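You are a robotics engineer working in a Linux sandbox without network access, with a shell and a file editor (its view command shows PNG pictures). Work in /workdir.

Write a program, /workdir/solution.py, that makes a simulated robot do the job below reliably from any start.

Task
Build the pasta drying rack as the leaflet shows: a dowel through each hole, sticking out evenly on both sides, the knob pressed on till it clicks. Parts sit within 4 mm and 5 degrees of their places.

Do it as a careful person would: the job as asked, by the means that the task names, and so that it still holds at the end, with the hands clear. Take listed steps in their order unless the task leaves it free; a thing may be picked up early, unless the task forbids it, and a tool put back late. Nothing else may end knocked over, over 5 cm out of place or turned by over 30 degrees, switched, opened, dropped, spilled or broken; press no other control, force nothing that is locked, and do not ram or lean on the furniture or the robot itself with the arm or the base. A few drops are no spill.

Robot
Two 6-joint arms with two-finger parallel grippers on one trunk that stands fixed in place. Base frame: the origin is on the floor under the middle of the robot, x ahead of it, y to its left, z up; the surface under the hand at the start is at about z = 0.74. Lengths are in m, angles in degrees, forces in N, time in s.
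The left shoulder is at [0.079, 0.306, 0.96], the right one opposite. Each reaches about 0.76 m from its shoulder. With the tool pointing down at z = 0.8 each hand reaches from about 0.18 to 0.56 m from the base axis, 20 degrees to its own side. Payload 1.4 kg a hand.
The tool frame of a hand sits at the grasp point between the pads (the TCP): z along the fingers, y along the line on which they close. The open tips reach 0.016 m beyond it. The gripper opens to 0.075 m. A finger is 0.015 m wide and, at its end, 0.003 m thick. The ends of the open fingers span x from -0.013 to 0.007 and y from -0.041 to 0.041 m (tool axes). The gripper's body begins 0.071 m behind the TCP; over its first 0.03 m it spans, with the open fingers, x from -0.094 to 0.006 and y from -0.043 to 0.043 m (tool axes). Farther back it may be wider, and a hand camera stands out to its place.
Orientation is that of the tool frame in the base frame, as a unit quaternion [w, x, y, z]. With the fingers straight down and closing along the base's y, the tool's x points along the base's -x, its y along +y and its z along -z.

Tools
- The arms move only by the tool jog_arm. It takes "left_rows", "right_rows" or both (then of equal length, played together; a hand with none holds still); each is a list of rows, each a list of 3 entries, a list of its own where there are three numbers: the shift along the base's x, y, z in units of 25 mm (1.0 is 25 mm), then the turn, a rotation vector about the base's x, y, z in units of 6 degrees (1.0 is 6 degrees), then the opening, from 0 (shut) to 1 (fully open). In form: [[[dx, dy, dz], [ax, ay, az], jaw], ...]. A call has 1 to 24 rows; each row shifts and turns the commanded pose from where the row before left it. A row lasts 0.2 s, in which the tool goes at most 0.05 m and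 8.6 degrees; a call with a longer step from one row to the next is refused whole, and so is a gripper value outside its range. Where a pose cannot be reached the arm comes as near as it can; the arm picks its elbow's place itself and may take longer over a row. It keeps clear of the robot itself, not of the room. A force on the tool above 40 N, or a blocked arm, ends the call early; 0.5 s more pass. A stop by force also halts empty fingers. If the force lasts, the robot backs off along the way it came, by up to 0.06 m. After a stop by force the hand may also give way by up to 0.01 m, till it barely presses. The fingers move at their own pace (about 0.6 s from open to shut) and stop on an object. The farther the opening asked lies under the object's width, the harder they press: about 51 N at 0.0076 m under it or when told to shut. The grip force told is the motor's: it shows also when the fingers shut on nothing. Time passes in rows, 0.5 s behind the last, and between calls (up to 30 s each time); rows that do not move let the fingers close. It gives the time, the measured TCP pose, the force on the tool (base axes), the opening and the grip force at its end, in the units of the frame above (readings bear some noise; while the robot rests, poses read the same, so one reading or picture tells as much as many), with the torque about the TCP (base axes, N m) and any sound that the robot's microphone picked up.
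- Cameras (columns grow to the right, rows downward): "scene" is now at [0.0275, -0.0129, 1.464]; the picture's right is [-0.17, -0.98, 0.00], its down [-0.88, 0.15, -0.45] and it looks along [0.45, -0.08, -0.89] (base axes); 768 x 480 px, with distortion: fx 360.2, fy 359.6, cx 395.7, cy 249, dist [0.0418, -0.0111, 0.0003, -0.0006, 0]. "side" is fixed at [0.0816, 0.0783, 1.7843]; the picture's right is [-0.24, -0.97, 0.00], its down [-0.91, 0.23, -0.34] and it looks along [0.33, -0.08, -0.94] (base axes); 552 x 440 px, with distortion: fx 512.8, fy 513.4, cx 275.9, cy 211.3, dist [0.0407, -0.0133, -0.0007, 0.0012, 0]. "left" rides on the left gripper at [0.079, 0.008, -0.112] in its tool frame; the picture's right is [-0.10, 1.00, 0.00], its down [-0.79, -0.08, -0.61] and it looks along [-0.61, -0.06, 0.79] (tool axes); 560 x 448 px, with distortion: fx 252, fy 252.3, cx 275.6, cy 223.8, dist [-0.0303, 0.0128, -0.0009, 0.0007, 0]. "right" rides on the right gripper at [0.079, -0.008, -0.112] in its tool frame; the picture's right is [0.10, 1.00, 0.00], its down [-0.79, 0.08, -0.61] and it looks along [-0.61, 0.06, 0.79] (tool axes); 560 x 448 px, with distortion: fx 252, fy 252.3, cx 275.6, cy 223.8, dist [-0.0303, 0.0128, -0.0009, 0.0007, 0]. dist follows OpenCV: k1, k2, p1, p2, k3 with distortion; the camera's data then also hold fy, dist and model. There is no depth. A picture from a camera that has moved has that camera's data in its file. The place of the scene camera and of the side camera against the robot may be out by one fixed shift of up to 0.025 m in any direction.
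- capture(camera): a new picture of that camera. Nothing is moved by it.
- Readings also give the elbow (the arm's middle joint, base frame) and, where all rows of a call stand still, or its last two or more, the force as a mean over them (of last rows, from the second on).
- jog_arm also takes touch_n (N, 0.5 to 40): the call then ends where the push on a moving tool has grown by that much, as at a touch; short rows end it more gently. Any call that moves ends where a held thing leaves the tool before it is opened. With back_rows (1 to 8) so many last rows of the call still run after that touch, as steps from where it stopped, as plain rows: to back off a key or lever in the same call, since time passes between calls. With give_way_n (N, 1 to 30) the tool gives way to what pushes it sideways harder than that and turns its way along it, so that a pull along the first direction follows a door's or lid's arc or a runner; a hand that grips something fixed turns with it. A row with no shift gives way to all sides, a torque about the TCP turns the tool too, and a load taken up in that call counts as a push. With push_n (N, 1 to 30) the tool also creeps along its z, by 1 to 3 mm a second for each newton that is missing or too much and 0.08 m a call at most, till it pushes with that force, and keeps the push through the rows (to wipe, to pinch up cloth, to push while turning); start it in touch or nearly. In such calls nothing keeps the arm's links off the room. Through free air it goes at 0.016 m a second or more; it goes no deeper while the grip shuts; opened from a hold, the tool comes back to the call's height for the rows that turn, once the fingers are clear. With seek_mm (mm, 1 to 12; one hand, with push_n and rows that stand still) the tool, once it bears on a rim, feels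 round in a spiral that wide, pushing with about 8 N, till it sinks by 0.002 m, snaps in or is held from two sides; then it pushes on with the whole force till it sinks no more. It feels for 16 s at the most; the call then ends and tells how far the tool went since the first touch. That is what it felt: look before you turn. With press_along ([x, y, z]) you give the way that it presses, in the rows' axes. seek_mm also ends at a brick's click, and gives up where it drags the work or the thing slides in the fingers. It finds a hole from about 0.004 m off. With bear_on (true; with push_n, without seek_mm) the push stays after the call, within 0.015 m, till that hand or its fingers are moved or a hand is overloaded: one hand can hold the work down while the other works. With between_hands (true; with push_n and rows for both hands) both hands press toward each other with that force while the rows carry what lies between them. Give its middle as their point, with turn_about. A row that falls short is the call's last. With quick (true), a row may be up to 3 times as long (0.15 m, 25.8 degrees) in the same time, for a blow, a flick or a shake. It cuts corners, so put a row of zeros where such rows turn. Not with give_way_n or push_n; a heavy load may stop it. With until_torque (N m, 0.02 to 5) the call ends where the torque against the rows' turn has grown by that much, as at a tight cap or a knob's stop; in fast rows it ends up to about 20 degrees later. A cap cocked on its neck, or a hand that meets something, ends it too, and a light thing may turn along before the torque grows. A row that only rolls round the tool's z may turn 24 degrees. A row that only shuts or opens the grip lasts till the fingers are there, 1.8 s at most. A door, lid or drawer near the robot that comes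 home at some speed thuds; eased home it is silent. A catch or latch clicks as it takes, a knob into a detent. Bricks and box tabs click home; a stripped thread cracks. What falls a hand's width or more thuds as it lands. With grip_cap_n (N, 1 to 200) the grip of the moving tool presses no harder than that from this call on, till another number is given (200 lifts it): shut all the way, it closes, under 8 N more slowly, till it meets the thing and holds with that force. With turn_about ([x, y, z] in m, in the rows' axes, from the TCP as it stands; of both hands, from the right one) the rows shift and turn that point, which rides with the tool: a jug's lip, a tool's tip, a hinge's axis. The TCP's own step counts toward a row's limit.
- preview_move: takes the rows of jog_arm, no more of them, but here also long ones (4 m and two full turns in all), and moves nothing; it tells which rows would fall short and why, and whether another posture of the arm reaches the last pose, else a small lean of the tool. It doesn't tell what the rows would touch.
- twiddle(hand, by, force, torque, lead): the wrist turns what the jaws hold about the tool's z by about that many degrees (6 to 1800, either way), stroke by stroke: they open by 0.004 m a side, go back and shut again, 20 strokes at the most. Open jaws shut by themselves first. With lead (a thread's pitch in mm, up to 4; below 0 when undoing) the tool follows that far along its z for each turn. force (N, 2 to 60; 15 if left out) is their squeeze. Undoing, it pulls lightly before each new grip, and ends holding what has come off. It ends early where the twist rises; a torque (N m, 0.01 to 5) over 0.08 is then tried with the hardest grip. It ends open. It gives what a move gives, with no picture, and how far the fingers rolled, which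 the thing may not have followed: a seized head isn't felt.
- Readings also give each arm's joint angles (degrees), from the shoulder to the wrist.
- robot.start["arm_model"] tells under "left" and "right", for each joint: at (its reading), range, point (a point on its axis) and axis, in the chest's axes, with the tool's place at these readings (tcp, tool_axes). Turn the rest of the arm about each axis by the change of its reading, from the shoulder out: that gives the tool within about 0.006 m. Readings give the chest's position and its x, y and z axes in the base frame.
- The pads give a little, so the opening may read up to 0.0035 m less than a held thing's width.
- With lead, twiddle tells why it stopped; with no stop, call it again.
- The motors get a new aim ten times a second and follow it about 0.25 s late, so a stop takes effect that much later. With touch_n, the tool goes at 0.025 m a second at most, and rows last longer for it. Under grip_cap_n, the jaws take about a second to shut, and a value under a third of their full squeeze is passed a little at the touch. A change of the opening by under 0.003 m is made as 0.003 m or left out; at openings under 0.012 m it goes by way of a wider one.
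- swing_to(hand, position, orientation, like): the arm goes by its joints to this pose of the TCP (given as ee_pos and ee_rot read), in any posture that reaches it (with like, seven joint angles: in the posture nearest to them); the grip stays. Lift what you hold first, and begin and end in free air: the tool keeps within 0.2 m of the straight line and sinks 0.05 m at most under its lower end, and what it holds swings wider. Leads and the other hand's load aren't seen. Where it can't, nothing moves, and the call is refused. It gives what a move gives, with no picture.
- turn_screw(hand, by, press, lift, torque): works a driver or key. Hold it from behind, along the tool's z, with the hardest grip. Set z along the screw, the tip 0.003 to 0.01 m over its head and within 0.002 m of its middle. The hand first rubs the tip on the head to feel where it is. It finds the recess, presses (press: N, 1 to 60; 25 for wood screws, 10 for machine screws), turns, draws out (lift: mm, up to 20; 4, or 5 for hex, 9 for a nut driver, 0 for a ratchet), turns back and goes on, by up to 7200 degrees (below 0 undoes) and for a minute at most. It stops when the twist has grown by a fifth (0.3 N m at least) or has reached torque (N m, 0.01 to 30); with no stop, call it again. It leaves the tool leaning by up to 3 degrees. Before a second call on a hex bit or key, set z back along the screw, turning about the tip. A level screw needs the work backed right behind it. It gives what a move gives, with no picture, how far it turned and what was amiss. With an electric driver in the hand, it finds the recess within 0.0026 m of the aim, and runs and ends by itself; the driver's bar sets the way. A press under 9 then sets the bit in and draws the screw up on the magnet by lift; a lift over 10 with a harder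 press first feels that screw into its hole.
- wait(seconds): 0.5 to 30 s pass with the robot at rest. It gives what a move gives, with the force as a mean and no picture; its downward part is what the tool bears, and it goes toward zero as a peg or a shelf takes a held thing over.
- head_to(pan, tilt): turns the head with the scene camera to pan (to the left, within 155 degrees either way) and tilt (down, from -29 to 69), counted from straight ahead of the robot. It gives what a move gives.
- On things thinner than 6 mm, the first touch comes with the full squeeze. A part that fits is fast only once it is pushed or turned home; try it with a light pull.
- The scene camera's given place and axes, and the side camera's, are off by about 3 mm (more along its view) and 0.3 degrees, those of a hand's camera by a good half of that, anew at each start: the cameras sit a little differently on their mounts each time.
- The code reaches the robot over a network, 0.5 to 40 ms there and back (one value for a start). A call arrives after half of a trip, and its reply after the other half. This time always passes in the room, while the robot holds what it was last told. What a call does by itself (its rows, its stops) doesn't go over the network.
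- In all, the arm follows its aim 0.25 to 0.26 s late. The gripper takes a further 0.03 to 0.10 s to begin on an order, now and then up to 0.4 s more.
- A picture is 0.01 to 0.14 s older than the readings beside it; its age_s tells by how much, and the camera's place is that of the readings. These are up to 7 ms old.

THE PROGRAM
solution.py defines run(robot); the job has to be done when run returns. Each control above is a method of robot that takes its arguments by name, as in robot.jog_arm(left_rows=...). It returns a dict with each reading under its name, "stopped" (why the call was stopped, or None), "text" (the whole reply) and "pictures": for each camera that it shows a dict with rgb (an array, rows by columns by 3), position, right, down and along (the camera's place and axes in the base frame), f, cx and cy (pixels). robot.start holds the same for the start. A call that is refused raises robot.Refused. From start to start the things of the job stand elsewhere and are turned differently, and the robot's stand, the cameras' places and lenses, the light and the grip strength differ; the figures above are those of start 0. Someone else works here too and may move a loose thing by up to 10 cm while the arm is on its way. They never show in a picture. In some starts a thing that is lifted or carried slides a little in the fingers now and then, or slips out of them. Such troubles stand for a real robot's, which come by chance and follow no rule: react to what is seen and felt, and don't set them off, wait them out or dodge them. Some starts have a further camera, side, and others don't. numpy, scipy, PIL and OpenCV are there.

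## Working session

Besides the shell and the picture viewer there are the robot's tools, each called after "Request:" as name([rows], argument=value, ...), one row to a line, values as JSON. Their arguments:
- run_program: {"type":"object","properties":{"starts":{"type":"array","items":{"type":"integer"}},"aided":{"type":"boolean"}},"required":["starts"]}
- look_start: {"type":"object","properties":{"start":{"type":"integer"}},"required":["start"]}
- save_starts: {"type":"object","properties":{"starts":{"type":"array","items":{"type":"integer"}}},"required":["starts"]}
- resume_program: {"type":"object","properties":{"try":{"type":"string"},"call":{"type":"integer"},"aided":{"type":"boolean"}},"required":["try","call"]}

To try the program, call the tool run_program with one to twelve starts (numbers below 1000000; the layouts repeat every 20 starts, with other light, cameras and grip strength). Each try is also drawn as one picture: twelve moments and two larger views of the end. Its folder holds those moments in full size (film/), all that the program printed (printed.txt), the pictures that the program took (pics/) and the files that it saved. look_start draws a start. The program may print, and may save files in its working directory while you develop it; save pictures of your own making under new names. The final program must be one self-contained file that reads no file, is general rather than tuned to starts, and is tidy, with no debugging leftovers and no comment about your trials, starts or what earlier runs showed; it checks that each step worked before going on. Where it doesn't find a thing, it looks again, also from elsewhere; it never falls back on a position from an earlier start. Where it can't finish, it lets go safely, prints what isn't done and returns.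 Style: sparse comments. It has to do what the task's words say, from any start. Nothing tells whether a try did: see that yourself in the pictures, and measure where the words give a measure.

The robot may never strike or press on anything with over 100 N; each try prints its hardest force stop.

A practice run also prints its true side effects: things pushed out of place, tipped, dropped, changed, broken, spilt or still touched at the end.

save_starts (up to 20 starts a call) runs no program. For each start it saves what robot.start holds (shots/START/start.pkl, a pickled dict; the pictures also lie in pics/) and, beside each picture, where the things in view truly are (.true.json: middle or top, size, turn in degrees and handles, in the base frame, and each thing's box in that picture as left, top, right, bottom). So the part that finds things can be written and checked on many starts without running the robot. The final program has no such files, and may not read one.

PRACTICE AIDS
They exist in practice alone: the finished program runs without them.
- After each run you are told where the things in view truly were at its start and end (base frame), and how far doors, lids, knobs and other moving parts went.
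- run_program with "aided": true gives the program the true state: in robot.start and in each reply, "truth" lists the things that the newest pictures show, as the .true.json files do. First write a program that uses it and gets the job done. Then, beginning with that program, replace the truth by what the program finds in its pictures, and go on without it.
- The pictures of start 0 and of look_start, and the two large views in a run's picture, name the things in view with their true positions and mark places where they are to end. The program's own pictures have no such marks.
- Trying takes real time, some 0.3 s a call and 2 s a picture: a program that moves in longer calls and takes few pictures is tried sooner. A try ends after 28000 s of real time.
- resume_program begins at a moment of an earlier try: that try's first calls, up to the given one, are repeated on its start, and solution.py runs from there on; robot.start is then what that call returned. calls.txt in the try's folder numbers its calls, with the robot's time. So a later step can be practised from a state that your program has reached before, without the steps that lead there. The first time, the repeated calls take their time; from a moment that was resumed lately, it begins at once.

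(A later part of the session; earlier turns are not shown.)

View /workdir/runs/085_start83/film.png

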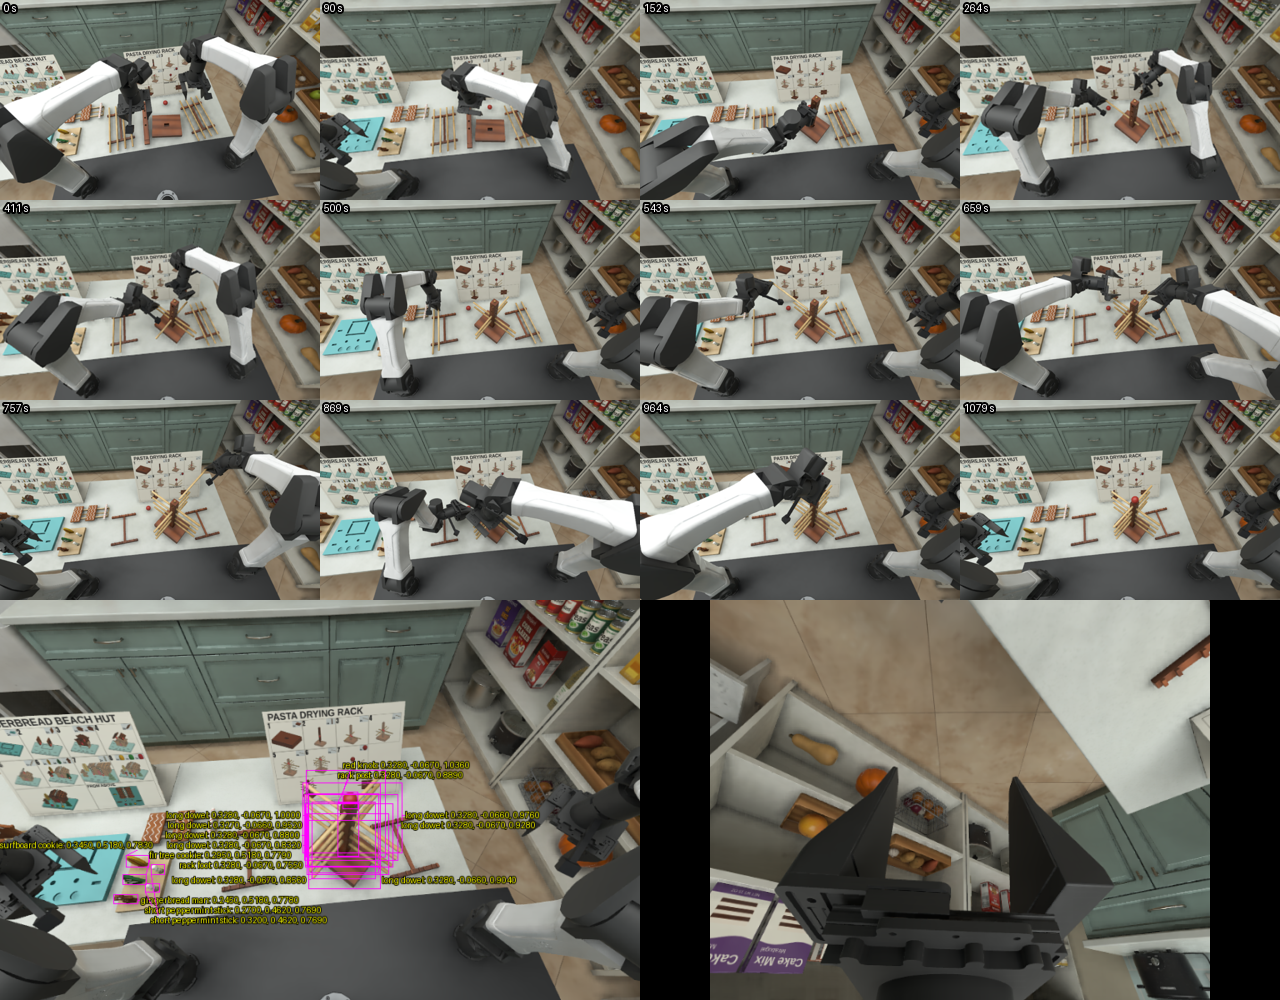

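```bash
cd /workdir && for s in 83 84; do echo == $s; grep -n "wait" runs/085_start$s/calls.txt | head; done
```

```text
== 83
6:6 9.8 s wait
373:373 504.9 s wait
831:831 1078.6 s wait
== 84
6:6 9.8 s wait
54:54 117.2 s wait
759:759 995.7 s wait
```

```bash
cd /workdir && sed -n 360,378p runs/085_start83/calls.txt | tr '\n' ';'; echo; sed -n 42,60p runs/085_start84/calls.txt | tr '\n' ';'; python - <<'E'
import cv2, numpy as np, glob, os
def sheet(ims,cols,name,labels):
    h=max(i.shape[0] for i in ims); w=max(i.shape[1] for i in ims); rows=(len(ims)+cols-1)//cols
    W=np.zeros((rows*h,cols*w,3),np.uint8)
    for k,i in enumerate(ims):
        i=i.copy(); cv2.putText(i,labels[k],(4,16),0,.5,(0,0,0),3); cv2.putText(i,labels[k],(4,16),0,.5,(0,255,255),1)
        W[k//cols*h:k//cols*h+i.shape[0],k%cols*w:k%cols*w+i.shape[1]]=i
    cv2.imwrite(name,W)
ims=[];lab=[]
for s,c in ((83,373),(84,54)):
    n=lambda f:int(os.path.basename(f).split('_')[0])
    fs=sorted(glob.glob(f'runs/085_start{s}/pics/*.png'),key=n)
    for f in [f for f in fs if n(f)<c][-2:]+[f for f in fs if n(f)>c][:2]:
        im=cv2.imread(f)
        if 'scene' in f: im=cv2.resize(im[100:380,220:570],(448,358))
        else: im=cv2.resize(im,(448,358),interpolation=cv2.INTER_AREA)
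        ims.append(im); lab.append(f'{s}: '+os.path.basename(f)[:-4])
sheet(ims,4,'v/a.png',lab)
E
```

```text
360 488.5 s preview_move;361 493.4 s jog_arm;362 493.4 s capture;363 494.9 s jog_arm;364 494.9 s capture;365 496.6 s jog_arm;366 497.7 s jog_arm;367 498.9 s jog_arm;368 500.0 s jog_arm;369 500.0 s capture;370 500.1 s capture;371 500.4 s preview_move;372 502.9 s jog_arm;373 504.9 s wait;374 505.0 s preview_move;375 509.3 s jog_arm;376 509.3 s capture;377 518.9 s preview_move;378 523.0 s jog_arm;
42 105.0 s jog_arm;43 105.7 s jog_arm;44 105.8 s capture;45 107.3 s jog_arm;46 108.2 s jog_arm;47 109.1 s jog_arm;48 109.2 s capture;49 110.9 s jog_arm;50 111.8 s jog_arm;51 112.9 s jog_arm;52 114.1 s jog_arm;53 115.1 s jog_arm;54 117.2 s wait;55 117.2 s preview_move;56 122.5 s jog_arm;57 123.3 s jog_arm;58 123.3 s capture;59 133.4 s preview_move;60 138.7 s jog_arm;
```

View /workdir/v/a.png

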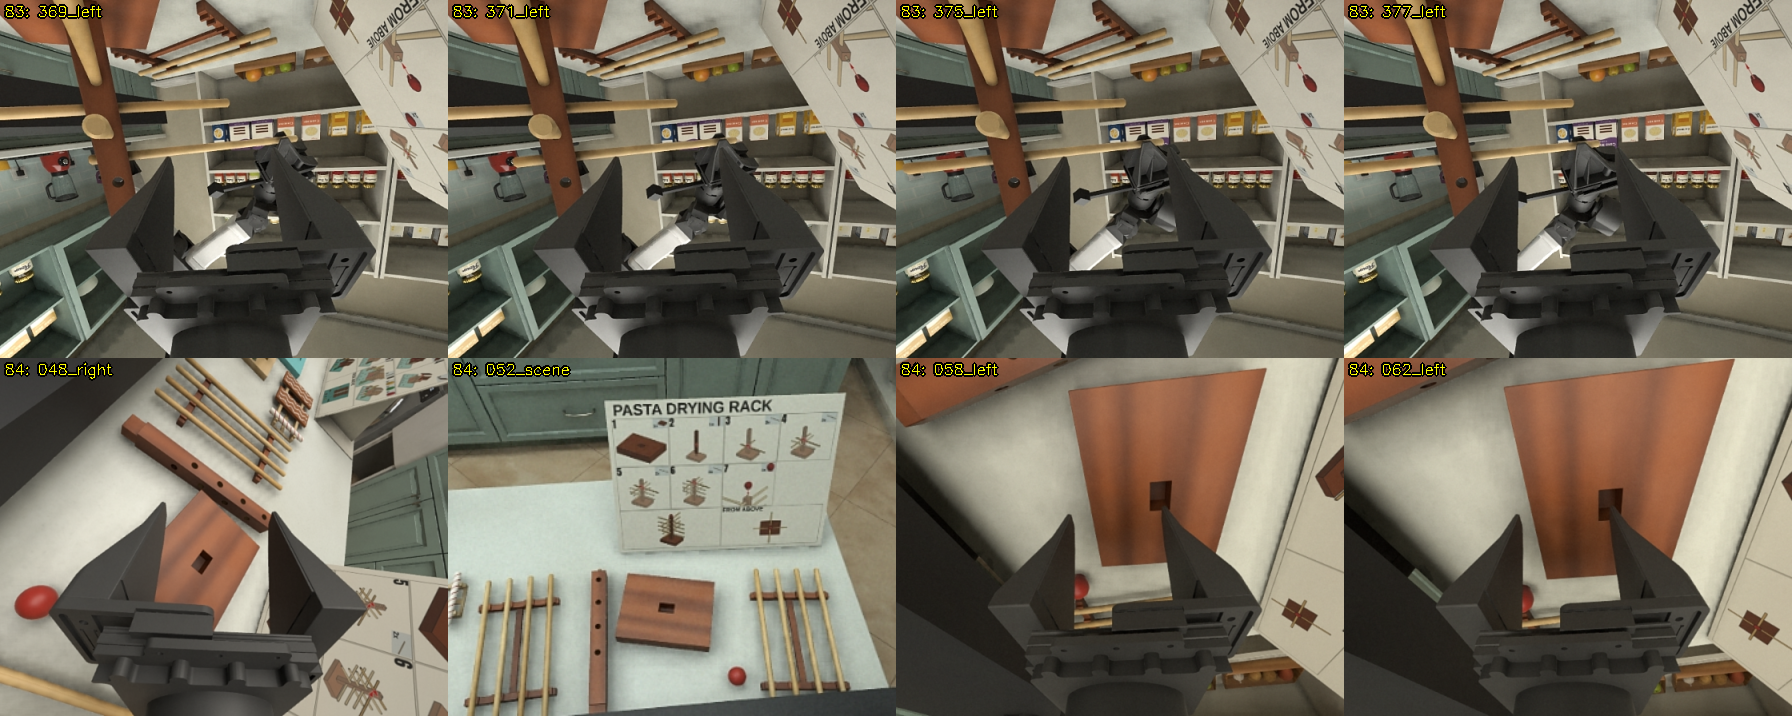

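```bash
cd /workdir && python - <<'E'
import cv2, numpy as np, glob, os
def sheet(ims,cols,name,labels):
    h=max(i.shape[0] for i in ims); w=max(i.shape[1] for i in ims); rows=(len(ims)+cols-1)//cols
    W=np.zeros((rows*h,cols*w,3),np.uint8)
    for k,i in enumerate(ims):
        i=i.copy(); cv2.putText(i,labels[k],(4,16),0,.5,(0,0,0),3); cv2.putText(i,labels[k],(4,16),0,.5,(0,255,255),1)
        W[k//cols*h:k//cols*h+i.shape[0],k%cols*w:k%cols*w+i.shape[1]]=i
    cv2.imwrite(name,W)
ims=[];lab=[]
for s,c in ((83,373),(84,54)):
    n=lambda f:int(os.path.basename(f).split('_')[0])
    fs=[f for f in sorted(glob.glob(f'runs/085_start{s}/pics/*.png'),key=n) if n(f)>0]
    caps=[l.split() for l in open(f'runs/085_start{s}/calls.txt') if 'capture' in l]
    print(len(fs),len(caps))
    k=sum(int(x[0])<c for x in caps)
    for j in range(k-2,k+2):
        f=fs[j]; im=cv2.imread(f)
        if 'scene' in f: im=cv2.resize(im[100:400,200:575],(448,358))
        else: im=cv2.resize(im,(448,358),interpolation=cv2.INTER_AREA)
        ims.append(im); lab.append(f'{s}: '+os.path.basename(f)[:-4]+' '+caps[j][1]+'s')
sheet(ims,4,'v/a.png',lab)
E
```

```text
300 300
268 268
```

View /workdir/v/a.png

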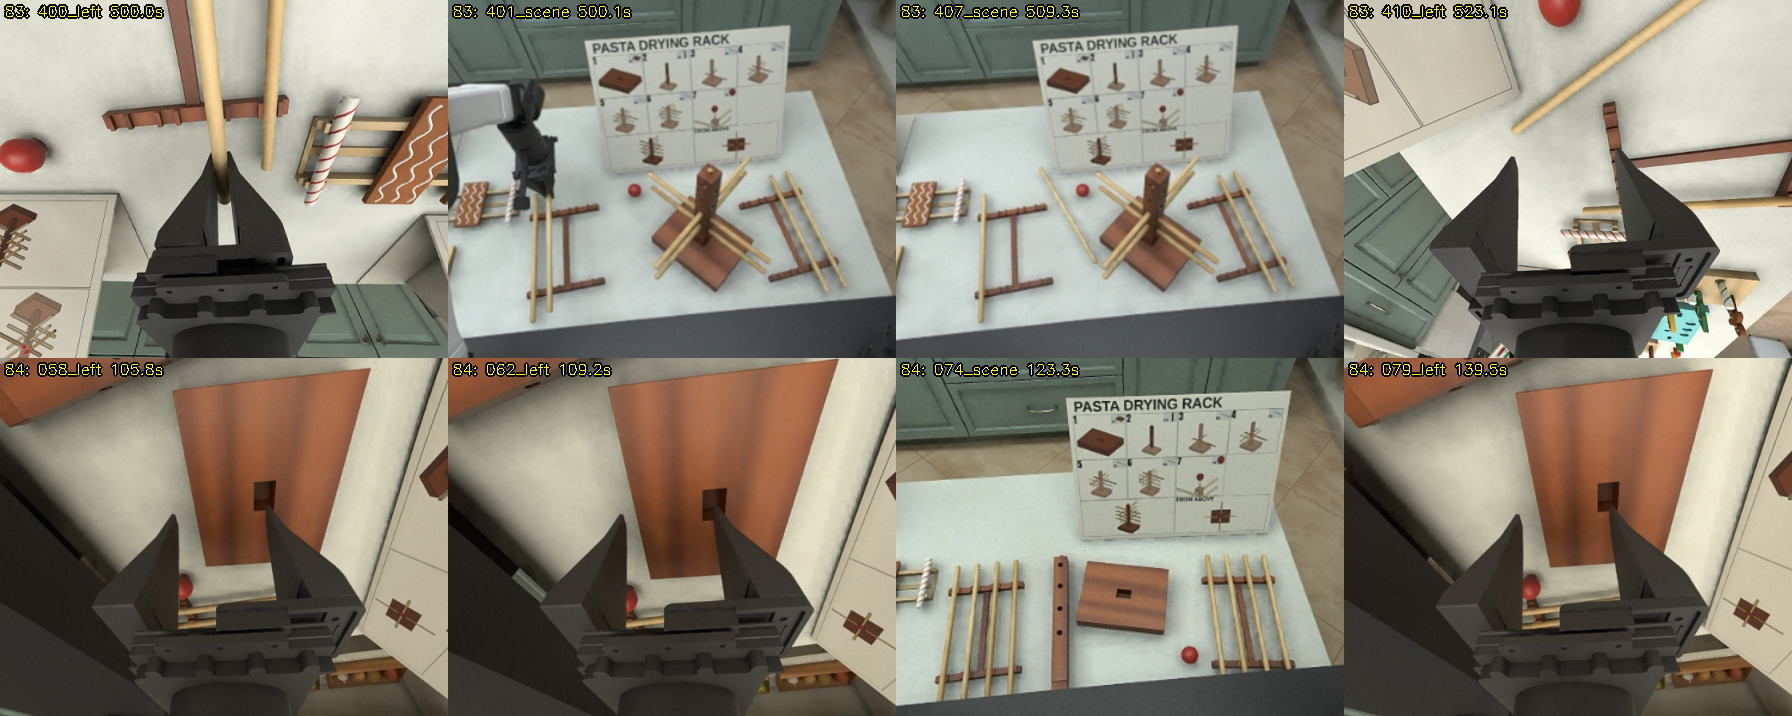

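Request:
run_program(starts=[90,91,92,93,94,95,96,97,98,99])

```text
start 90: the program ran to its end; ended at 1207 s after 935 calls; force stops 0; side effects: none; picture: runs/086_start90/film.png
truly, at the start (base frame, m): rack foot middle [0.456, -0.109, 0.755], turned -94.0 degrees; rack post middle [0.487, 0.031, 0.754], turned -91.0 degrees; long dowel middle [0.424, 0.222, 0.757], turned 12.0 degrees; long dowel middle [0.433, 0.183, 0.757], turned 12.0 degrees; long dowel middle [0.481, -0.302, 0.757], turned -9.0 degrees; long dowel middle [0.475, -0.342, 0.757], turned -9.0 degrees; long dowel middle [0.441, 0.144, 0.757], turned 12.0 degrees; long dowel middle [0.449, 0.106, 0.757], turned 12.0 degrees; long dowel middle [0.469, -0.381, 0.757], turned -9.0 degrees; long dowel middle [0.462, -0.42, 0.757], turned -9.0 degrees; red knob middle [0.581, -0.126, 0.756], turned -94.0 degrees; gingerbread man middle [0.345, 0.468, 0.778], turned -90.0 degrees; short peppermint stick middle [0.37, 0.412, 0.769], turned -90.0 degrees; fir tree cookie middle [0.395, 0.468, 0.779], turned -90.0 degrees; short peppermint stick middle [0.42, 0.412, 0.769], turned -90.0 degrees; cookie rack middle [0.395, 0.45, 0.747], turned -90.0 degrees
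truly, at the end (base frame, m): rack foot middle [0.447, -0.12, 0.755], turned -136.0 degrees; rack post middle [0.447, -0.12, 0.889], turned -136.0 degrees; long dowel middle [0.446, -0.121, 0.976], turned 44.0 degrees; long dowel middle [0.446, -0.121, 0.928], turned 43.0 degrees; long dowel middle [0.445, -0.119, 0.855], turned -46.0 degrees; long dowel middle [0.446, -0.119, 0.904], turned -45.0 degrees; long dowel middle [0.446, -0.121, 0.88], turned 44.0 degrees; long dowel middle [0.446, -0.121, 0.831], turned 44.0 degrees; long dowel middle [0.447, -0.119, 0.952], turned -46.0 degrees; long dowel middle [0.447, -0.119, 1.0], turned -46.0 degrees; red knob middle [0.447, -0.12, 1.036], turned -107.0 degrees; gingerbread man middle [0.345, 0.468, 0.778], turned -90.0 degrees; short peppermint stick middle [0.37, 0.412, 0.769], turned -90.0 degrees; fir tree cookie middle [0.395, 0.468, 0.779], turned -90.0 degrees; cookie rack middle [0.395, 0.45, 0.747], turned -90.0 degrees; short peppermint stick middle [0.42, 0.412, 0.769], turned -90.0 degrees
Trying again because the dowel slipped out of the left hand.

start 91: the program ran to its end; ended at 1024 s after 786 calls; force stops 0; side effects: none; picture: runs/086_start91/film.png
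truly, at the start (base frame, m): rack foot middle [0.305, -0.155, 0.755], turned 22.0 degrees; rack post middle [0.343, -0.019, 0.754], turned -89.0 degrees; long dowel middle [0.377, 0.172, 0.757], turned 2.0 degrees; long dowel middle [0.378, 0.132, 0.757], turned 2.0 degrees; long dowel middle [0.371, -0.354, 0.757], turned -13.0 degrees; long dowel middle [0.362, -0.393, 0.757], turned -13.0 degrees; long dowel middle [0.379, 0.092, 0.757], turned 2.0 degrees; long dowel middle [0.381, 0.053, 0.757], turned 2.0 degrees; long dowel middle [0.354, -0.432, 0.757], turned -13.0 degrees; long dowel middle [0.345, -0.47, 0.757], turned -13.0 degrees; red knob middle [0.446, -0.279, 0.756], turned 130.0 degrees; dowel rest middle [0.379, 0.112, 0.748], turned -88.0 degrees; dowel rest middle [0.358, -0.412, 0.748], turned -103.0 degrees; long peppermint stick middle [0.465, 0.246, 0.758], turned -90.0 degrees; leaflet middle [0.639, -0.145, 0.873], turned -89.0 degrees; short peppermint stick middle [0.27, 0.362, 0.769], turned -90.0 degrees
truly, at the end (base frame, m): rack foot middle [0.35, -0.178, 0.755], turned 45.0 degrees; rack post middle [0.35, -0.178, 0.889], turned -135.0 degrees; long dowel middle [0.35, -0.179, 0.976], turned 45.0 degrees; long dowel middle [0.351, -0.177, 0.928], turned 45.0 degrees; long dowel middle [0.35, -0.178, 0.856], turned -45.0 degrees; long dowel middle [0.35, -0.178, 0.904], turned -45.0 degrees; long dowel middle [0.35, -0.178, 0.88], turned 44.0 degrees; long dowel middle [0.35, -0.177, 0.832], turned 44.0 degrees; long dowel middle [0.35, -0.178, 0.952], turned -45.0 degrees; long dowel middle [0.35, -0.179, 1.0], turned -45.0 degrees; red knob middle [0.35, -0.178, 1.036], turned 70.0 degrees; gingerbread man middle [0.245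, 0.418, 0.778], turned -90.0 degrees; fir tree cookie middle [0.295, 0.418, 0.779], turned -90.0 degrees; surfboard cookie middle [0.345, 0.418, 0.783], turned -90.0 degrees; short peppermint stick middle [0.27, 0.362, 0.769], turned -90.0 degrees; cookie rack middle [0.295, 0.4, 0.747], turned -90.0 degrees
Trying again because the dowel slipped out of the right hand.
Trying again because the dowel slipped out of the right hand.

start 92: the program ran to its end; ended at 1194 s after 904 calls; force stops 0; side effects: none; picture: runs/086_start92/film.png
truly, at the start (base frame, m): rack foot middle [0.462, 0.045, 0.755], turned 157.0 degrees; rack post middle [0.363, 0.175, 0.754], turned -90.0 degrees; long dowel middle [0.425, 0.377, 0.757], turned 3.0 degrees; long dowel middle [0.427, 0.337, 0.757], turned 3.0 degrees; long dowel middle [0.398, -0.174, 0.757], turned -1.0 degrees; long dowel middle [0.397, -0.214, 0.757], turned -1.0 degrees; long dowel middle [0.429, 0.297, 0.757], turned 3.0 degrees; long dowel middle [0.432, 0.258, 0.757], turned 3.0 degrees; long dowel middle [0.396, -0.254, 0.757], turned -1.0 degrees; long dowel middle [0.396, -0.293, 0.757], turned -1.0 degrees; red knob middle [0.312, -0.045, 0.756], turned 155.0 degrees; dowel rest middle [0.397, -0.234, 0.748], turned -91.0 degrees; dowel rest middle [0.428, 0.318, 0.748], turned -87.0 degrees; leaflet middle [0.694, 0.04, 0.873], turned -90.0 degrees
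truly, at the end (base frame, m): rack foot middle [0.475, 0.038, 0.755], turned -135.0 degrees; rack post middle [0.475, 0.038, 0.889], turned -135.0 degrees; long dowel middle [0.475, 0.037, 0.976], turned 45.0 degrees; long dowel middle [0.475, 0.038, 0.928], turned -135.0 degrees; long dowel middle [0.474, 0.039, 0.856], turned 135.0 degrees; long dowel middle [0.475, 0.038, 0.904], turned 135.0 degrees; long dowel middle [0.475, 0.037, 0.88], turned -136.0 degrees; long dowel middle [0.476, 0.038, 0.832], turned -137.0 degrees; long dowel middle [0.474, 0.038, 0.952], turned -45.0 degrees; long dowel middle [0.475, 0.038, 1.0], turned -45.0 degrees; red knob middle [0.475, 0.038, 1.036], turned 171.0 degrees; short peppermint stick middle [0.32, 0.562, 0.769], turned -90.0 degrees; gingerbread man middle [0.295, 0.618, 0.778], turned -90.0 degrees; short peppermint stick middle [0.37, 0.562, 0.769], turned -90.0 degrees; fir tree cookie middle [0.345, 0.618, 0.779], turned -90.0 degrees; cookie rack middle [0.345, 0.6, 0.747], turned -90.0 degrees

start 93: the program ran to its end; ended at 982 s after 762 calls; force stops 0; side effects: none; picture: runs/086_start93/film.png
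truly, at the start (base frame, m): rack foot middle [0.456, -0.011, 0.755], turned -90.0 degrees; rack post middle [0.38, 0.123, 0.754], turned -94.0 degrees; long dowel middle [0.392, 0.325, 0.757], turned 0.0 degrees; long dowel middle [0.392, 0.285, 0.757], turned 0.0 degrees; long dowel middle [0.452, -0.205, 0.757], turned 6.0 degrees; long dowel middle [0.457, -0.244, 0.757], turned 6.0 degrees; long dowel middle [0.393, 0.245, 0.757], turned 0.0 degrees; long dowel middle [0.393, 0.206, 0.757], turned 0.0 degrees; long dowel middle [0.461, -0.284, 0.757], turned 6.0 degrees; long dowel middle [0.465, -0.323, 0.757], turned 6.0 degrees; red knob middle [0.355, -0.06, 0.756], turned 93.0 degrees; dowel rest middle [0.392, 0.266, 0.748], turned -90.0 degrees; dowel rest middle [0.459, -0.264, 0.748], turned -84.0 degrees; leaflet middle [0.681, 0.053, 0.873], turned -91.0 degrees; long peppermint stick middle [0.515, 0.396, 0.758], turned -90.0 degrees; short peppermint stick middle [0.37, 0.512, 0.769], turned -90.0 degrees
truly, at the end (base frame, m): rack foot middle [0.401, -0.031, 0.755], turned -136.0 degrees; rack post middle [0.4, -0.032, 0.889], turned -136.0 degrees; long dowel middle [0.398, -0.033, 0.976], turned 43.0 degrees; long dowel middle [0.4, -0.033, 0.928], turned 44.0 degrees; long dowel middle [0.4, -0.032, 0.856], turned -46.0 degrees; long dowel middle [0.401, -0.032, 0.904], turned -45.0 degrees; long dowel middle [0.401, -0.032, 0.88], turned 43.0 degrees; long dowel middle [0.401, -0.032, 0.832], turned 44.0 degrees; long dowel middle [0.4, -0.032, 0.952], turned -46.0 degrees; long dowel middle [0.399, -0.032, 1.0], turned 135.0 degrees; red knob middle [0.399, -0.033, 1.037], turned 61.0 degrees; short peppermint stick middle [0.32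, 0.512, 0.769], turned -90.0 degrees; gingerbread man middle [0.295, 0.568, 0.778], turned -90.0 degrees; fir tree cookie middle [0.345, 0.568, 0.779], turned -90.0 degrees; short peppermint stick middle [0.37, 0.512, 0.769], turned -90.0 degrees; cookie rack middle [0.345, 0.55, 0.747], turned -90.0 degrees

start 94: the program ran to its end; ended at 1019 s after 764 calls; force stops 0; side effects: none; picture: runs/086_start94/film.png
truly, at the start (base frame, m): rack foot middle [0.375, -0.06, 0.755], turned 166.0 degrees; rack post middle [0.293, 0.068, 0.754], turned -90.0 degrees; long dowel middle [0.34, 0.275, 0.757], turned 0.0 degrees; long dowel middle [0.34, 0.235, 0.757], turned 0.0 degrees; long dowel middle [0.334, -0.263, 0.757], turned -9.0 degrees; long dowel middle [0.328, -0.302, 0.757], turned -9.0 degrees; long dowel middle [0.34, 0.195, 0.757], turned 0.0 degrees; long dowel middle [0.34, 0.156, 0.757], turned 0.0 degrees; long dowel middle [0.322, -0.342, 0.757], turned -9.0 degrees; long dowel middle [0.316, -0.38, 0.757], turned -9.0 degrees; red knob middle [0.233, 0.0, 0.756], turned -2.0 degrees; dowel rest middle [0.34, 0.216, 0.748], turned -90.0 degrees; dowel rest middle [0.325, -0.321, 0.748], turned -99.0 degrees; leaflet middle [0.594, -0.06, 0.873], turned -90.0 degrees; long peppermint stick middle [0.415, 0.346, 0.758], turned -90.0 degrees; short peppermint stick middle [0.27, 0.462, 0.769], turned -90.0 degrees
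truly, at the end (base frame, m): rack foot middle [0.324, -0.087, 0.755], turned -135.0 degrees; rack post middle [0.324, -0.087, 0.889], turned -135.0 degrees; long dowel middle [0.326, -0.086, 0.976], turned 45.0 degrees; long dowel middle [0.323, -0.089, 0.928], turned 45.0 degrees; long dowel middle [0.323, -0.086, 0.856], turned -44.0 degrees; long dowel middle [0.324, -0.087, 0.904], turned -44.0 degrees; long dowel middle [0.326, -0.087, 0.88], turned 45.0 degrees; long dowel middle [0.324, -0.088, 0.832], turned 45.0 degrees; long dowel middle [0.324, -0.086, 0.952], turned -45.0 degrees; long dowel middle [0.326, -0.089, 1.0], turned -44.0 degrees; red knob middle [0.324, -0.087, 1.036], turned 90.0 degrees; gingerbread man middle [0.195, 0.518, 0.778], turned -90.0 degrees; fir tree cookie middle [0.245, 0.518, 0.779], turned -90.0 degrees; short peppermint stick middle [0.22, 0.462, 0.769], turned -90.0 degrees; surfboard cookie middle [0.295, 0.518, 0.783], turned -90.0 degrees; short peppermint stick middle [0.27, 0.462, 0.769], turned -90.0 degrees

start 95: the program ran to its end; ended at 899 s after 703 calls; force stops 0; side effects: none; picture: runs/086_start95/film.png
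truly, at the start (base frame, m): rack foot middle [0.399, -0.017, 0.755], turned -85.0 degrees; rack post middle [0.388, 0.113, 0.754], turned -88.0 degrees; long dowel middle [0.364, 0.318, 0.757], turned -1.0 degrees; long dowel middle [0.364, 0.278, 0.757], turned -1.0 degrees; long dowel middle [0.392, -0.213, 0.757], turned 6.0 degrees; long dowel middle [0.395, -0.253, 0.757], turned 6.0 degrees; long dowel middle [0.363, 0.238, 0.757], turned -1.0 degrees; long dowel middle [0.362, 0.199, 0.757], turned -1.0 degrees; long dowel middle [0.399, -0.293, 0.757], turned 6.0 degrees; long dowel middle [0.403, -0.332, 0.757], turned 6.0 degrees; red knob middle [0.533, -0.047, 0.756], turned 91.0 degrees; dowel rest middle [0.397, -0.272, 0.748], turned -84.0 degrees; dowel rest middle [0.363, 0.258, 0.748], turned -91.0 degrees; leaflet middle [0.684, -0.04, 0.873], turned -92.0 degrees
truly, at the end (base frame, m): rack foot middle [0.404, -0.032, 0.755], turned -135.0 degrees; rack post middle [0.404, -0.032, 0.889], turned -135.0 degrees; long dowel middle [0.404, -0.032, 0.976], turned 45.0 degrees; long dowel middle [0.404, -0.033, 0.928], turned 45.0 degrees; long dowel middle [0.405, -0.031, 0.856], turned -44.0 degrees; long dowel middle [0.405, -0.032, 0.904], turned -44.0 degrees; long dowel middle [0.405, -0.032, 0.88], turned 46.0 degrees; long dowel middle [0.404, -0.032, 0.832], turned 45.0 degrees; long dowel middle [0.404, -0.031, 0.952], turned -44.0 degrees; long dowel middle [0.403, -0.031, 1.0], turned -44.0 degrees; red knob middle [0.404, -0.032, 1.036], turned 77.0 degrees; gingerbread man middle [0.295, 0.568, 0.778], turned -90.0 degrees; short peppermint stick middle [0.32, 0.512, 0.769], turned -90.0 degrees; fir tree cookie middle [0.345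, 0.568, 0.779], turned -90.0 degrees; short peppermint stick middle [0.37, 0.512, 0.769], turned -90.0 degrees; cookie rack middle [0.345, 0.55, 0.747], turned -90.0 degrees

start 96: the program ran to its end; ended at 1094 s after 824 calls; force stops 0; side effects: none; picture: runs/086_start96/film.png
truly, at the start (base frame, m): rack foot middle [0.346, -0.127, 0.755], turned -90.0 degrees; rack post middle [0.341, 0.022, 0.754], turned -93.0 degrees; long dowel middle [0.322, 0.222, 0.757], turned 14.0 degrees; long dowel middle [0.331, 0.183, 0.757], turned 14.0 degrees; long dowel middle [0.335, -0.32, 0.757], turned 5.0 degrees; long dowel middle [0.339, -0.36, 0.757], turned 5.0 degrees; long dowel middle [0.34, 0.144, 0.757], turned 14.0 degrees; long dowel middle [0.349, 0.106, 0.757], turned 14.0 degrees; long dowel middle [0.342, -0.4, 0.757], turned 5.0 degrees; long dowel middle [0.345, -0.438, 0.757], turned 5.0 degrees; red knob middle [0.246, -0.215, 0.756], turned 169.0 degrees; dowel rest middle [0.335, 0.164, 0.748], turned -76.0 degrees; dowel rest middle [0.34, -0.379, 0.748], turned -85.0 degrees; leaflet middle [0.617, -0.102, 0.873], turned -90.0 degrees; long peppermint stick middle [0.465, 0.296, 0.758], turned -90.0 degrees; short peppermint stick middle [0.27, 0.412, 0.769], turned -90.0 degrees
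truly, at the end (base frame, m): rack foot middle [0.34, -0.125, 0.755], turned -135.0 degrees; rack post middle [0.34, -0.125, 0.889], turned -134.0 degrees; long dowel middle [0.341, -0.124, 0.976], turned 45.0 degrees; long dowel middle [0.339, -0.126, 0.928], turned 45.0 degrees; long dowel middle [0.34, -0.125, 0.856], turned -44.0 degrees; long dowel middle [0.342, -0.127, 0.904], turned -43.0 degrees; long dowel middle [0.34, -0.126, 0.88], turned 45.0 degrees; long dowel middle [0.339, -0.126, 0.832], turned 45.0 degrees; long dowel middle [0.34, -0.125, 0.952], turned -44.0 degrees; long dowel middle [0.34, -0.125, 1.0], turned -43.0 degrees; red knob middle [0.34, -0.125, 1.036], turned 123.0 degrees; gingerbread man middle [0.245, 0.468, 0.778], turned -90.0 degrees; fir tree cookie middle [0.295, 0.468, 0.779], turned -90.0 degrees; short peppermint stick middle [0.27, 0.412, 0.769], turned -90.0 degrees; surfboard cookie middle [0.345, 0.468, 0.783], turned -90.0 degrees; short peppermint stick middle [0.32, 0.412, 0.769], turned -90.0 degrees

start 97: the program ran to its end; ended at 967 s after 743 calls; force stops 0; side effects: none; picture: runs/086_start97/film.png
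truly, at the start (base frame, m): rack foot middle [0.498, -0.033, 0.755], turned -9.0 degrees; rack post middle [0.464, 0.103, 0.754], turned -95.0 degrees; long dowel middle [0.467, 0.294, 0.757], turned -6.0 degrees; long dowel middle [0.463, 0.254, 0.757], turned -6.0 degrees; long dowel middle [0.473, -0.189, 0.757], turned -9.0 degrees; long dowel middle [0.467, -0.228, 0.757], turned -9.0 degrees; long dowel middle [0.459, 0.214, 0.757], turned -6.0 degrees; long dowel middle [0.455, 0.175, 0.757], turned -6.0 degrees; long dowel middle [0.462, -0.268, 0.757], turned -9.0 degrees; long dowel middle [0.456, -0.307, 0.757], turned -9.0 degrees; red knob middle [0.336, -0.06, 0.756], turned -98.0 degrees; short peppermint stick middle [0.37, 0.512, 0.769], turned -90.0 degrees; gingerbread man middle [0.345, 0.568, 0.778], turned -90.0 degrees; short peppermint stick middle [0.42, 0.512, 0.769], turned -90.0 degrees; fir tree cookie middle [0.395, 0.568, 0.779], turned -90.0 degrees; cookie rack middle [0.395, 0.55, 0.747], turned -90.0 degrees
truly, at the end (base frame, m): rack foot middle [0.482, -0.05, 0.755], turned 45.0 degrees; rack post middle [0.482, -0.05, 0.889], turned -135.0 degrees; long dowel middle [0.482, -0.05, 1.0], turned -45.0 degrees; long dowel middle [0.484, -0.052, 0.952], turned -45.0 degrees; long dowel middle [0.483, -0.049, 0.832], turned 45.0 degrees; long dowel middle [0.483, -0.049, 0.88], turned 46.0 degrees; long dowel middle [0.482, -0.05, 0.904], turned -44.0 degrees; long dowel middle [0.484, -0.051, 0.856], turned -44.0 degrees; long dowel middle [0.482, -0.05, 0.928], turned 45.0 degrees; long dowel middle [0.483, -0.05, 0.976], turned 45.0 degrees; red knob middle [0.482, -0.05, 1.036], turned -114.0 degrees; gingerbread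 man middle [0.345, 0.568, 0.778], turned -90.0 degrees; short peppermint stick middle [0.37, 0.512, 0.769], turned -90.0 degrees; fir tree cookie middle [0.395, 0.568, 0.779], turned -90.0 degrees; short peppermint stick middle [0.42, 0.512, 0.769], turned -90.0 degrees; cookie rack middle [0.395, 0.55, 0.747], turned -90.0 degrees

start 98: the program ran to its end; ended at 1343 s after 948 calls; force stops 0; side effects: none; picture: runs/086_start98/film.png
truly, at the start (base frame, m): rack foot middle [0.486, -0.009, 0.755], turned -74.0 degrees; rack post middle [0.443, 0.123, 0.754], turned -89.0 degrees; long dowel middle [0.456, 0.332, 0.757], turned 7.0 degrees; long dowel middle [0.461, 0.292, 0.757], turned 7.0 degrees; long dowel middle [0.467, -0.221, 0.757], turned -2.0 degrees; long dowel middle [0.465, -0.261, 0.757], turned -2.0 degrees; long dowel middle [0.465, 0.252, 0.757], turned 7.0 degrees; long dowel middle [0.47, 0.214, 0.757], turned 7.0 degrees; long dowel middle [0.464, -0.301, 0.757], turned -2.0 degrees; long dowel middle [0.462, -0.34, 0.757], turned -2.0 degrees; red knob middle [0.311, -0.118, 0.756], turned 91.0 degrees; short peppermint stick middle [0.37, 0.512, 0.769], turned -90.0 degrees; gingerbread man middle [0.345, 0.568, 0.778], turned -90.0 degrees; short peppermint stick middle [0.42, 0.512, 0.769], turned -90.0 degrees; fir tree cookie middle [0.395, 0.568, 0.779], turned -90.0 degrees; cookie rack middle [0.395, 0.55, 0.747], turned -90.0 degrees
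truly, at the end (base frame, m): rack foot middle [0.48, -0.031, 0.755], turned -138.0 degrees; rack post middle [0.48, -0.031, 0.889], turned -138.0 degrees; long dowel middle [0.48, -0.031, 1.0], turned -49.0 degrees; long dowel middle [0.478, -0.03, 0.952], turned -48.0 degrees; long dowel middle [0.481, -0.03, 0.832], turned 41.0 degrees; long dowel middle [0.48, -0.031, 0.88], turned 41.0 degrees; long dowel middle [0.481, -0.032, 0.904], turned -49.0 degrees; long dowel middle [0.48, -0.031, 0.856], turned -49.0 degrees; long dowel middle [0.479, -0.031, 0.928], turned 42.0 degrees; long dowel middle [0.48, -0.031, 0.976], turned 42.0 degrees; red knob middle [0.48, -0.031, 1.036], turned 179.0 degrees; gingerbread man middle [0.345, 0.568, 0.778], turned -90.0 degrees; short peppermint stick middle [0.37, 0.512, 0.769], turned -90.0 degrees; fir tree cookie middle [0.395, 0.568, 0.779], turned -90.0 degrees; short peppermint stick middle [0.42, 0.512, 0.769], turned -90.0 degrees; cookie rack middle [0.395, 0.55, 0.747], turned -90.0 degrees
Trying again because the left hand missed the dowel.
Trying again because the dowel is not where it was.
Trying again because the dowel is not where it was.

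start 99: the program ran to its end; ended at 863 s after 680 calls; force stops 0; side effects: none; picture: runs/086_start99/film.png
truly, at the start (base frame, m): rack foot middle [0.278, -0.066, 0.755], turned -80.0 degrees; rack post middle [0.31, 0.069, 0.754], turned -91.0 degrees; long dowel middle [0.314, 0.271, 0.757], turned 4.0 degrees; long dowel middle [0.317, 0.231, 0.757], turned 4.0 degrees; long dowel middle [0.314, -0.252, 0.757], turned 12.0 degrees; long dowel middle [0.323, -0.291, 0.757], turned 12.0 degrees; long dowel middle [0.32, 0.191, 0.757], turned 4.0 degrees; long dowel middle [0.322, 0.152, 0.757], turned 4.0 degrees; long dowel middle [0.331, -0.33, 0.757], turned 12.0 degrees; long dowel middle [0.339, -0.369, 0.757], turned 12.0 degrees; red knob middle [0.431, -0.122, 0.756], turned -34.0 degrees; dowel rest middle [0.318, 0.212, 0.748], turned -86.0 degrees; dowel rest middle [0.327, -0.31, 0.748], turned -78.0 degrees; leaflet middle [0.583, -0.103, 0.873], turned -90.0 degrees; long peppermint stick middle [0.415, 0.346, 0.758], turned -90.0 degrees
truly, at the end (base frame, m): rack foot middle [0.316, -0.082, 0.755], turned -134.0 degrees; rack post middle [0.316, -0.082, 0.889], turned -134.0 degrees; long dowel middle [0.316, -0.082, 0.976], turned 46.0 degrees; long dowel middle [0.317, -0.082, 0.928], turned 46.0 degrees; long dowel middle [0.316, -0.082, 0.856], turned -42.0 degrees; long dowel middle [0.316, -0.082, 0.904], turned -43.0 degrees; long dowel middle [0.316, -0.083, 0.88], turned 46.0 degrees; long dowel middle [0.314, -0.083, 0.832], turned 46.0 degrees; long dowel middle [0.316, -0.082, 0.952], turned -43.0 degrees; long dowel middle [0.316, -0.082, 1.0], turned -43.0 degrees; red knob middle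 [0.316, -0.082, 1.036], turned 12.0 degrees; gingerbread man middle [0.195, 0.518, 0.778], turned -90.0 degrees; fir tree cookie middle [0.245, 0.518, 0.779], turned -90.0 degrees; short peppermint stick middle [0.22, 0.462, 0.769], turned -90.0 degrees; surfboard cookie middle [0.295, 0.518, 0.783], turned -90.0 degrees; short peppermint stick middle [0.27, 0.462, 0.769], turned -90.0 degrees
```

```bash
cd /workdir && md5sum solution.py dev/final_084.py runs/086_start99/solution.py && cat runs/086_start93/printed.txt && python - <<'E'
import cv2, numpy as np, glob, os
def sheet(ims,cols,name,labels):
    h=max(i.shape[0] for i in ims); w=max(i.shape[1] for i in ims); rows=(len(ims)+cols-1)//cols
    W=np.zeros((rows*h,cols*w,3),np.uint8)
    for k,i in enumerate(ims):
        i=i.copy(); cv2.putText(i,labels[k],(4,16),0,.5,(0,0,0),3); cv2.putText(i,labels[k],(4,16),0,.5,(0,255,255),1)
        W[k//cols*h:k//cols*h+i.shape[0],k%cols*w:k%cols*w+i.shape[1]]=i
    cv2.imwrite(name,W)
ims=[];lab=[]
n=lambda f:int(os.path.basename(f).split('_')[0])
for s in (90,91,98):
    L=[l.split() for l in open(f'runs/086_start{s}/calls.txt')]
    fs=[f for f in sorted(glob.glob(f'runs/086_start{s}/pics/*.png'),key=n) if n(f)>0]
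    caps=[l for l in L if 'capture' in l]
    for c in [int(l[0]) for l in L if 'wait' in l][1:-1]:
        k=sum(int(x[0])<c for x in caps)
        for j in range(k-3,k+2):
            f=fs[j]; im=cv2.imread(f)
            if 'scene' in f: im=cv2.resize(im[100:400,200:575],(350,280))
            else: im=cv2.resize(im,(350,280),interpolation=cv2.INTER_AREA)
            ims.append(im); lab.append(f'{s}: '+os.path.basename(f)[:-4]+' '+caps[j][1]+'s')
sheet(ims,5,'v/a.png',lab)
ims=[];lab=[]
for s in (93,95):
    fs=[f for f in sorted(glob.glob(f'runs/086_start{s}/pics/*.png'),key=n) if 'scene' not in f][-6:]
    for f in fs: ims.append(cv2.resize(cv2.imread(f),(336,269),interpolation=cv2.INTER_AREA)); lab.append(f'{s}: '+os.path.basename(f)[:-4])
sheet(ims,6,'v/b.png',lab)
E
```

```text
a5287fb1efcaf3f640dd6ad055e5a7a0  solution.py
a5287fb1efcaf3f640dd6ad055e5a7a0  dev/final_084.py
a5287fb1efcaf3f640dd6ad055e5a7a0  runs/086_start99/solution.py
```

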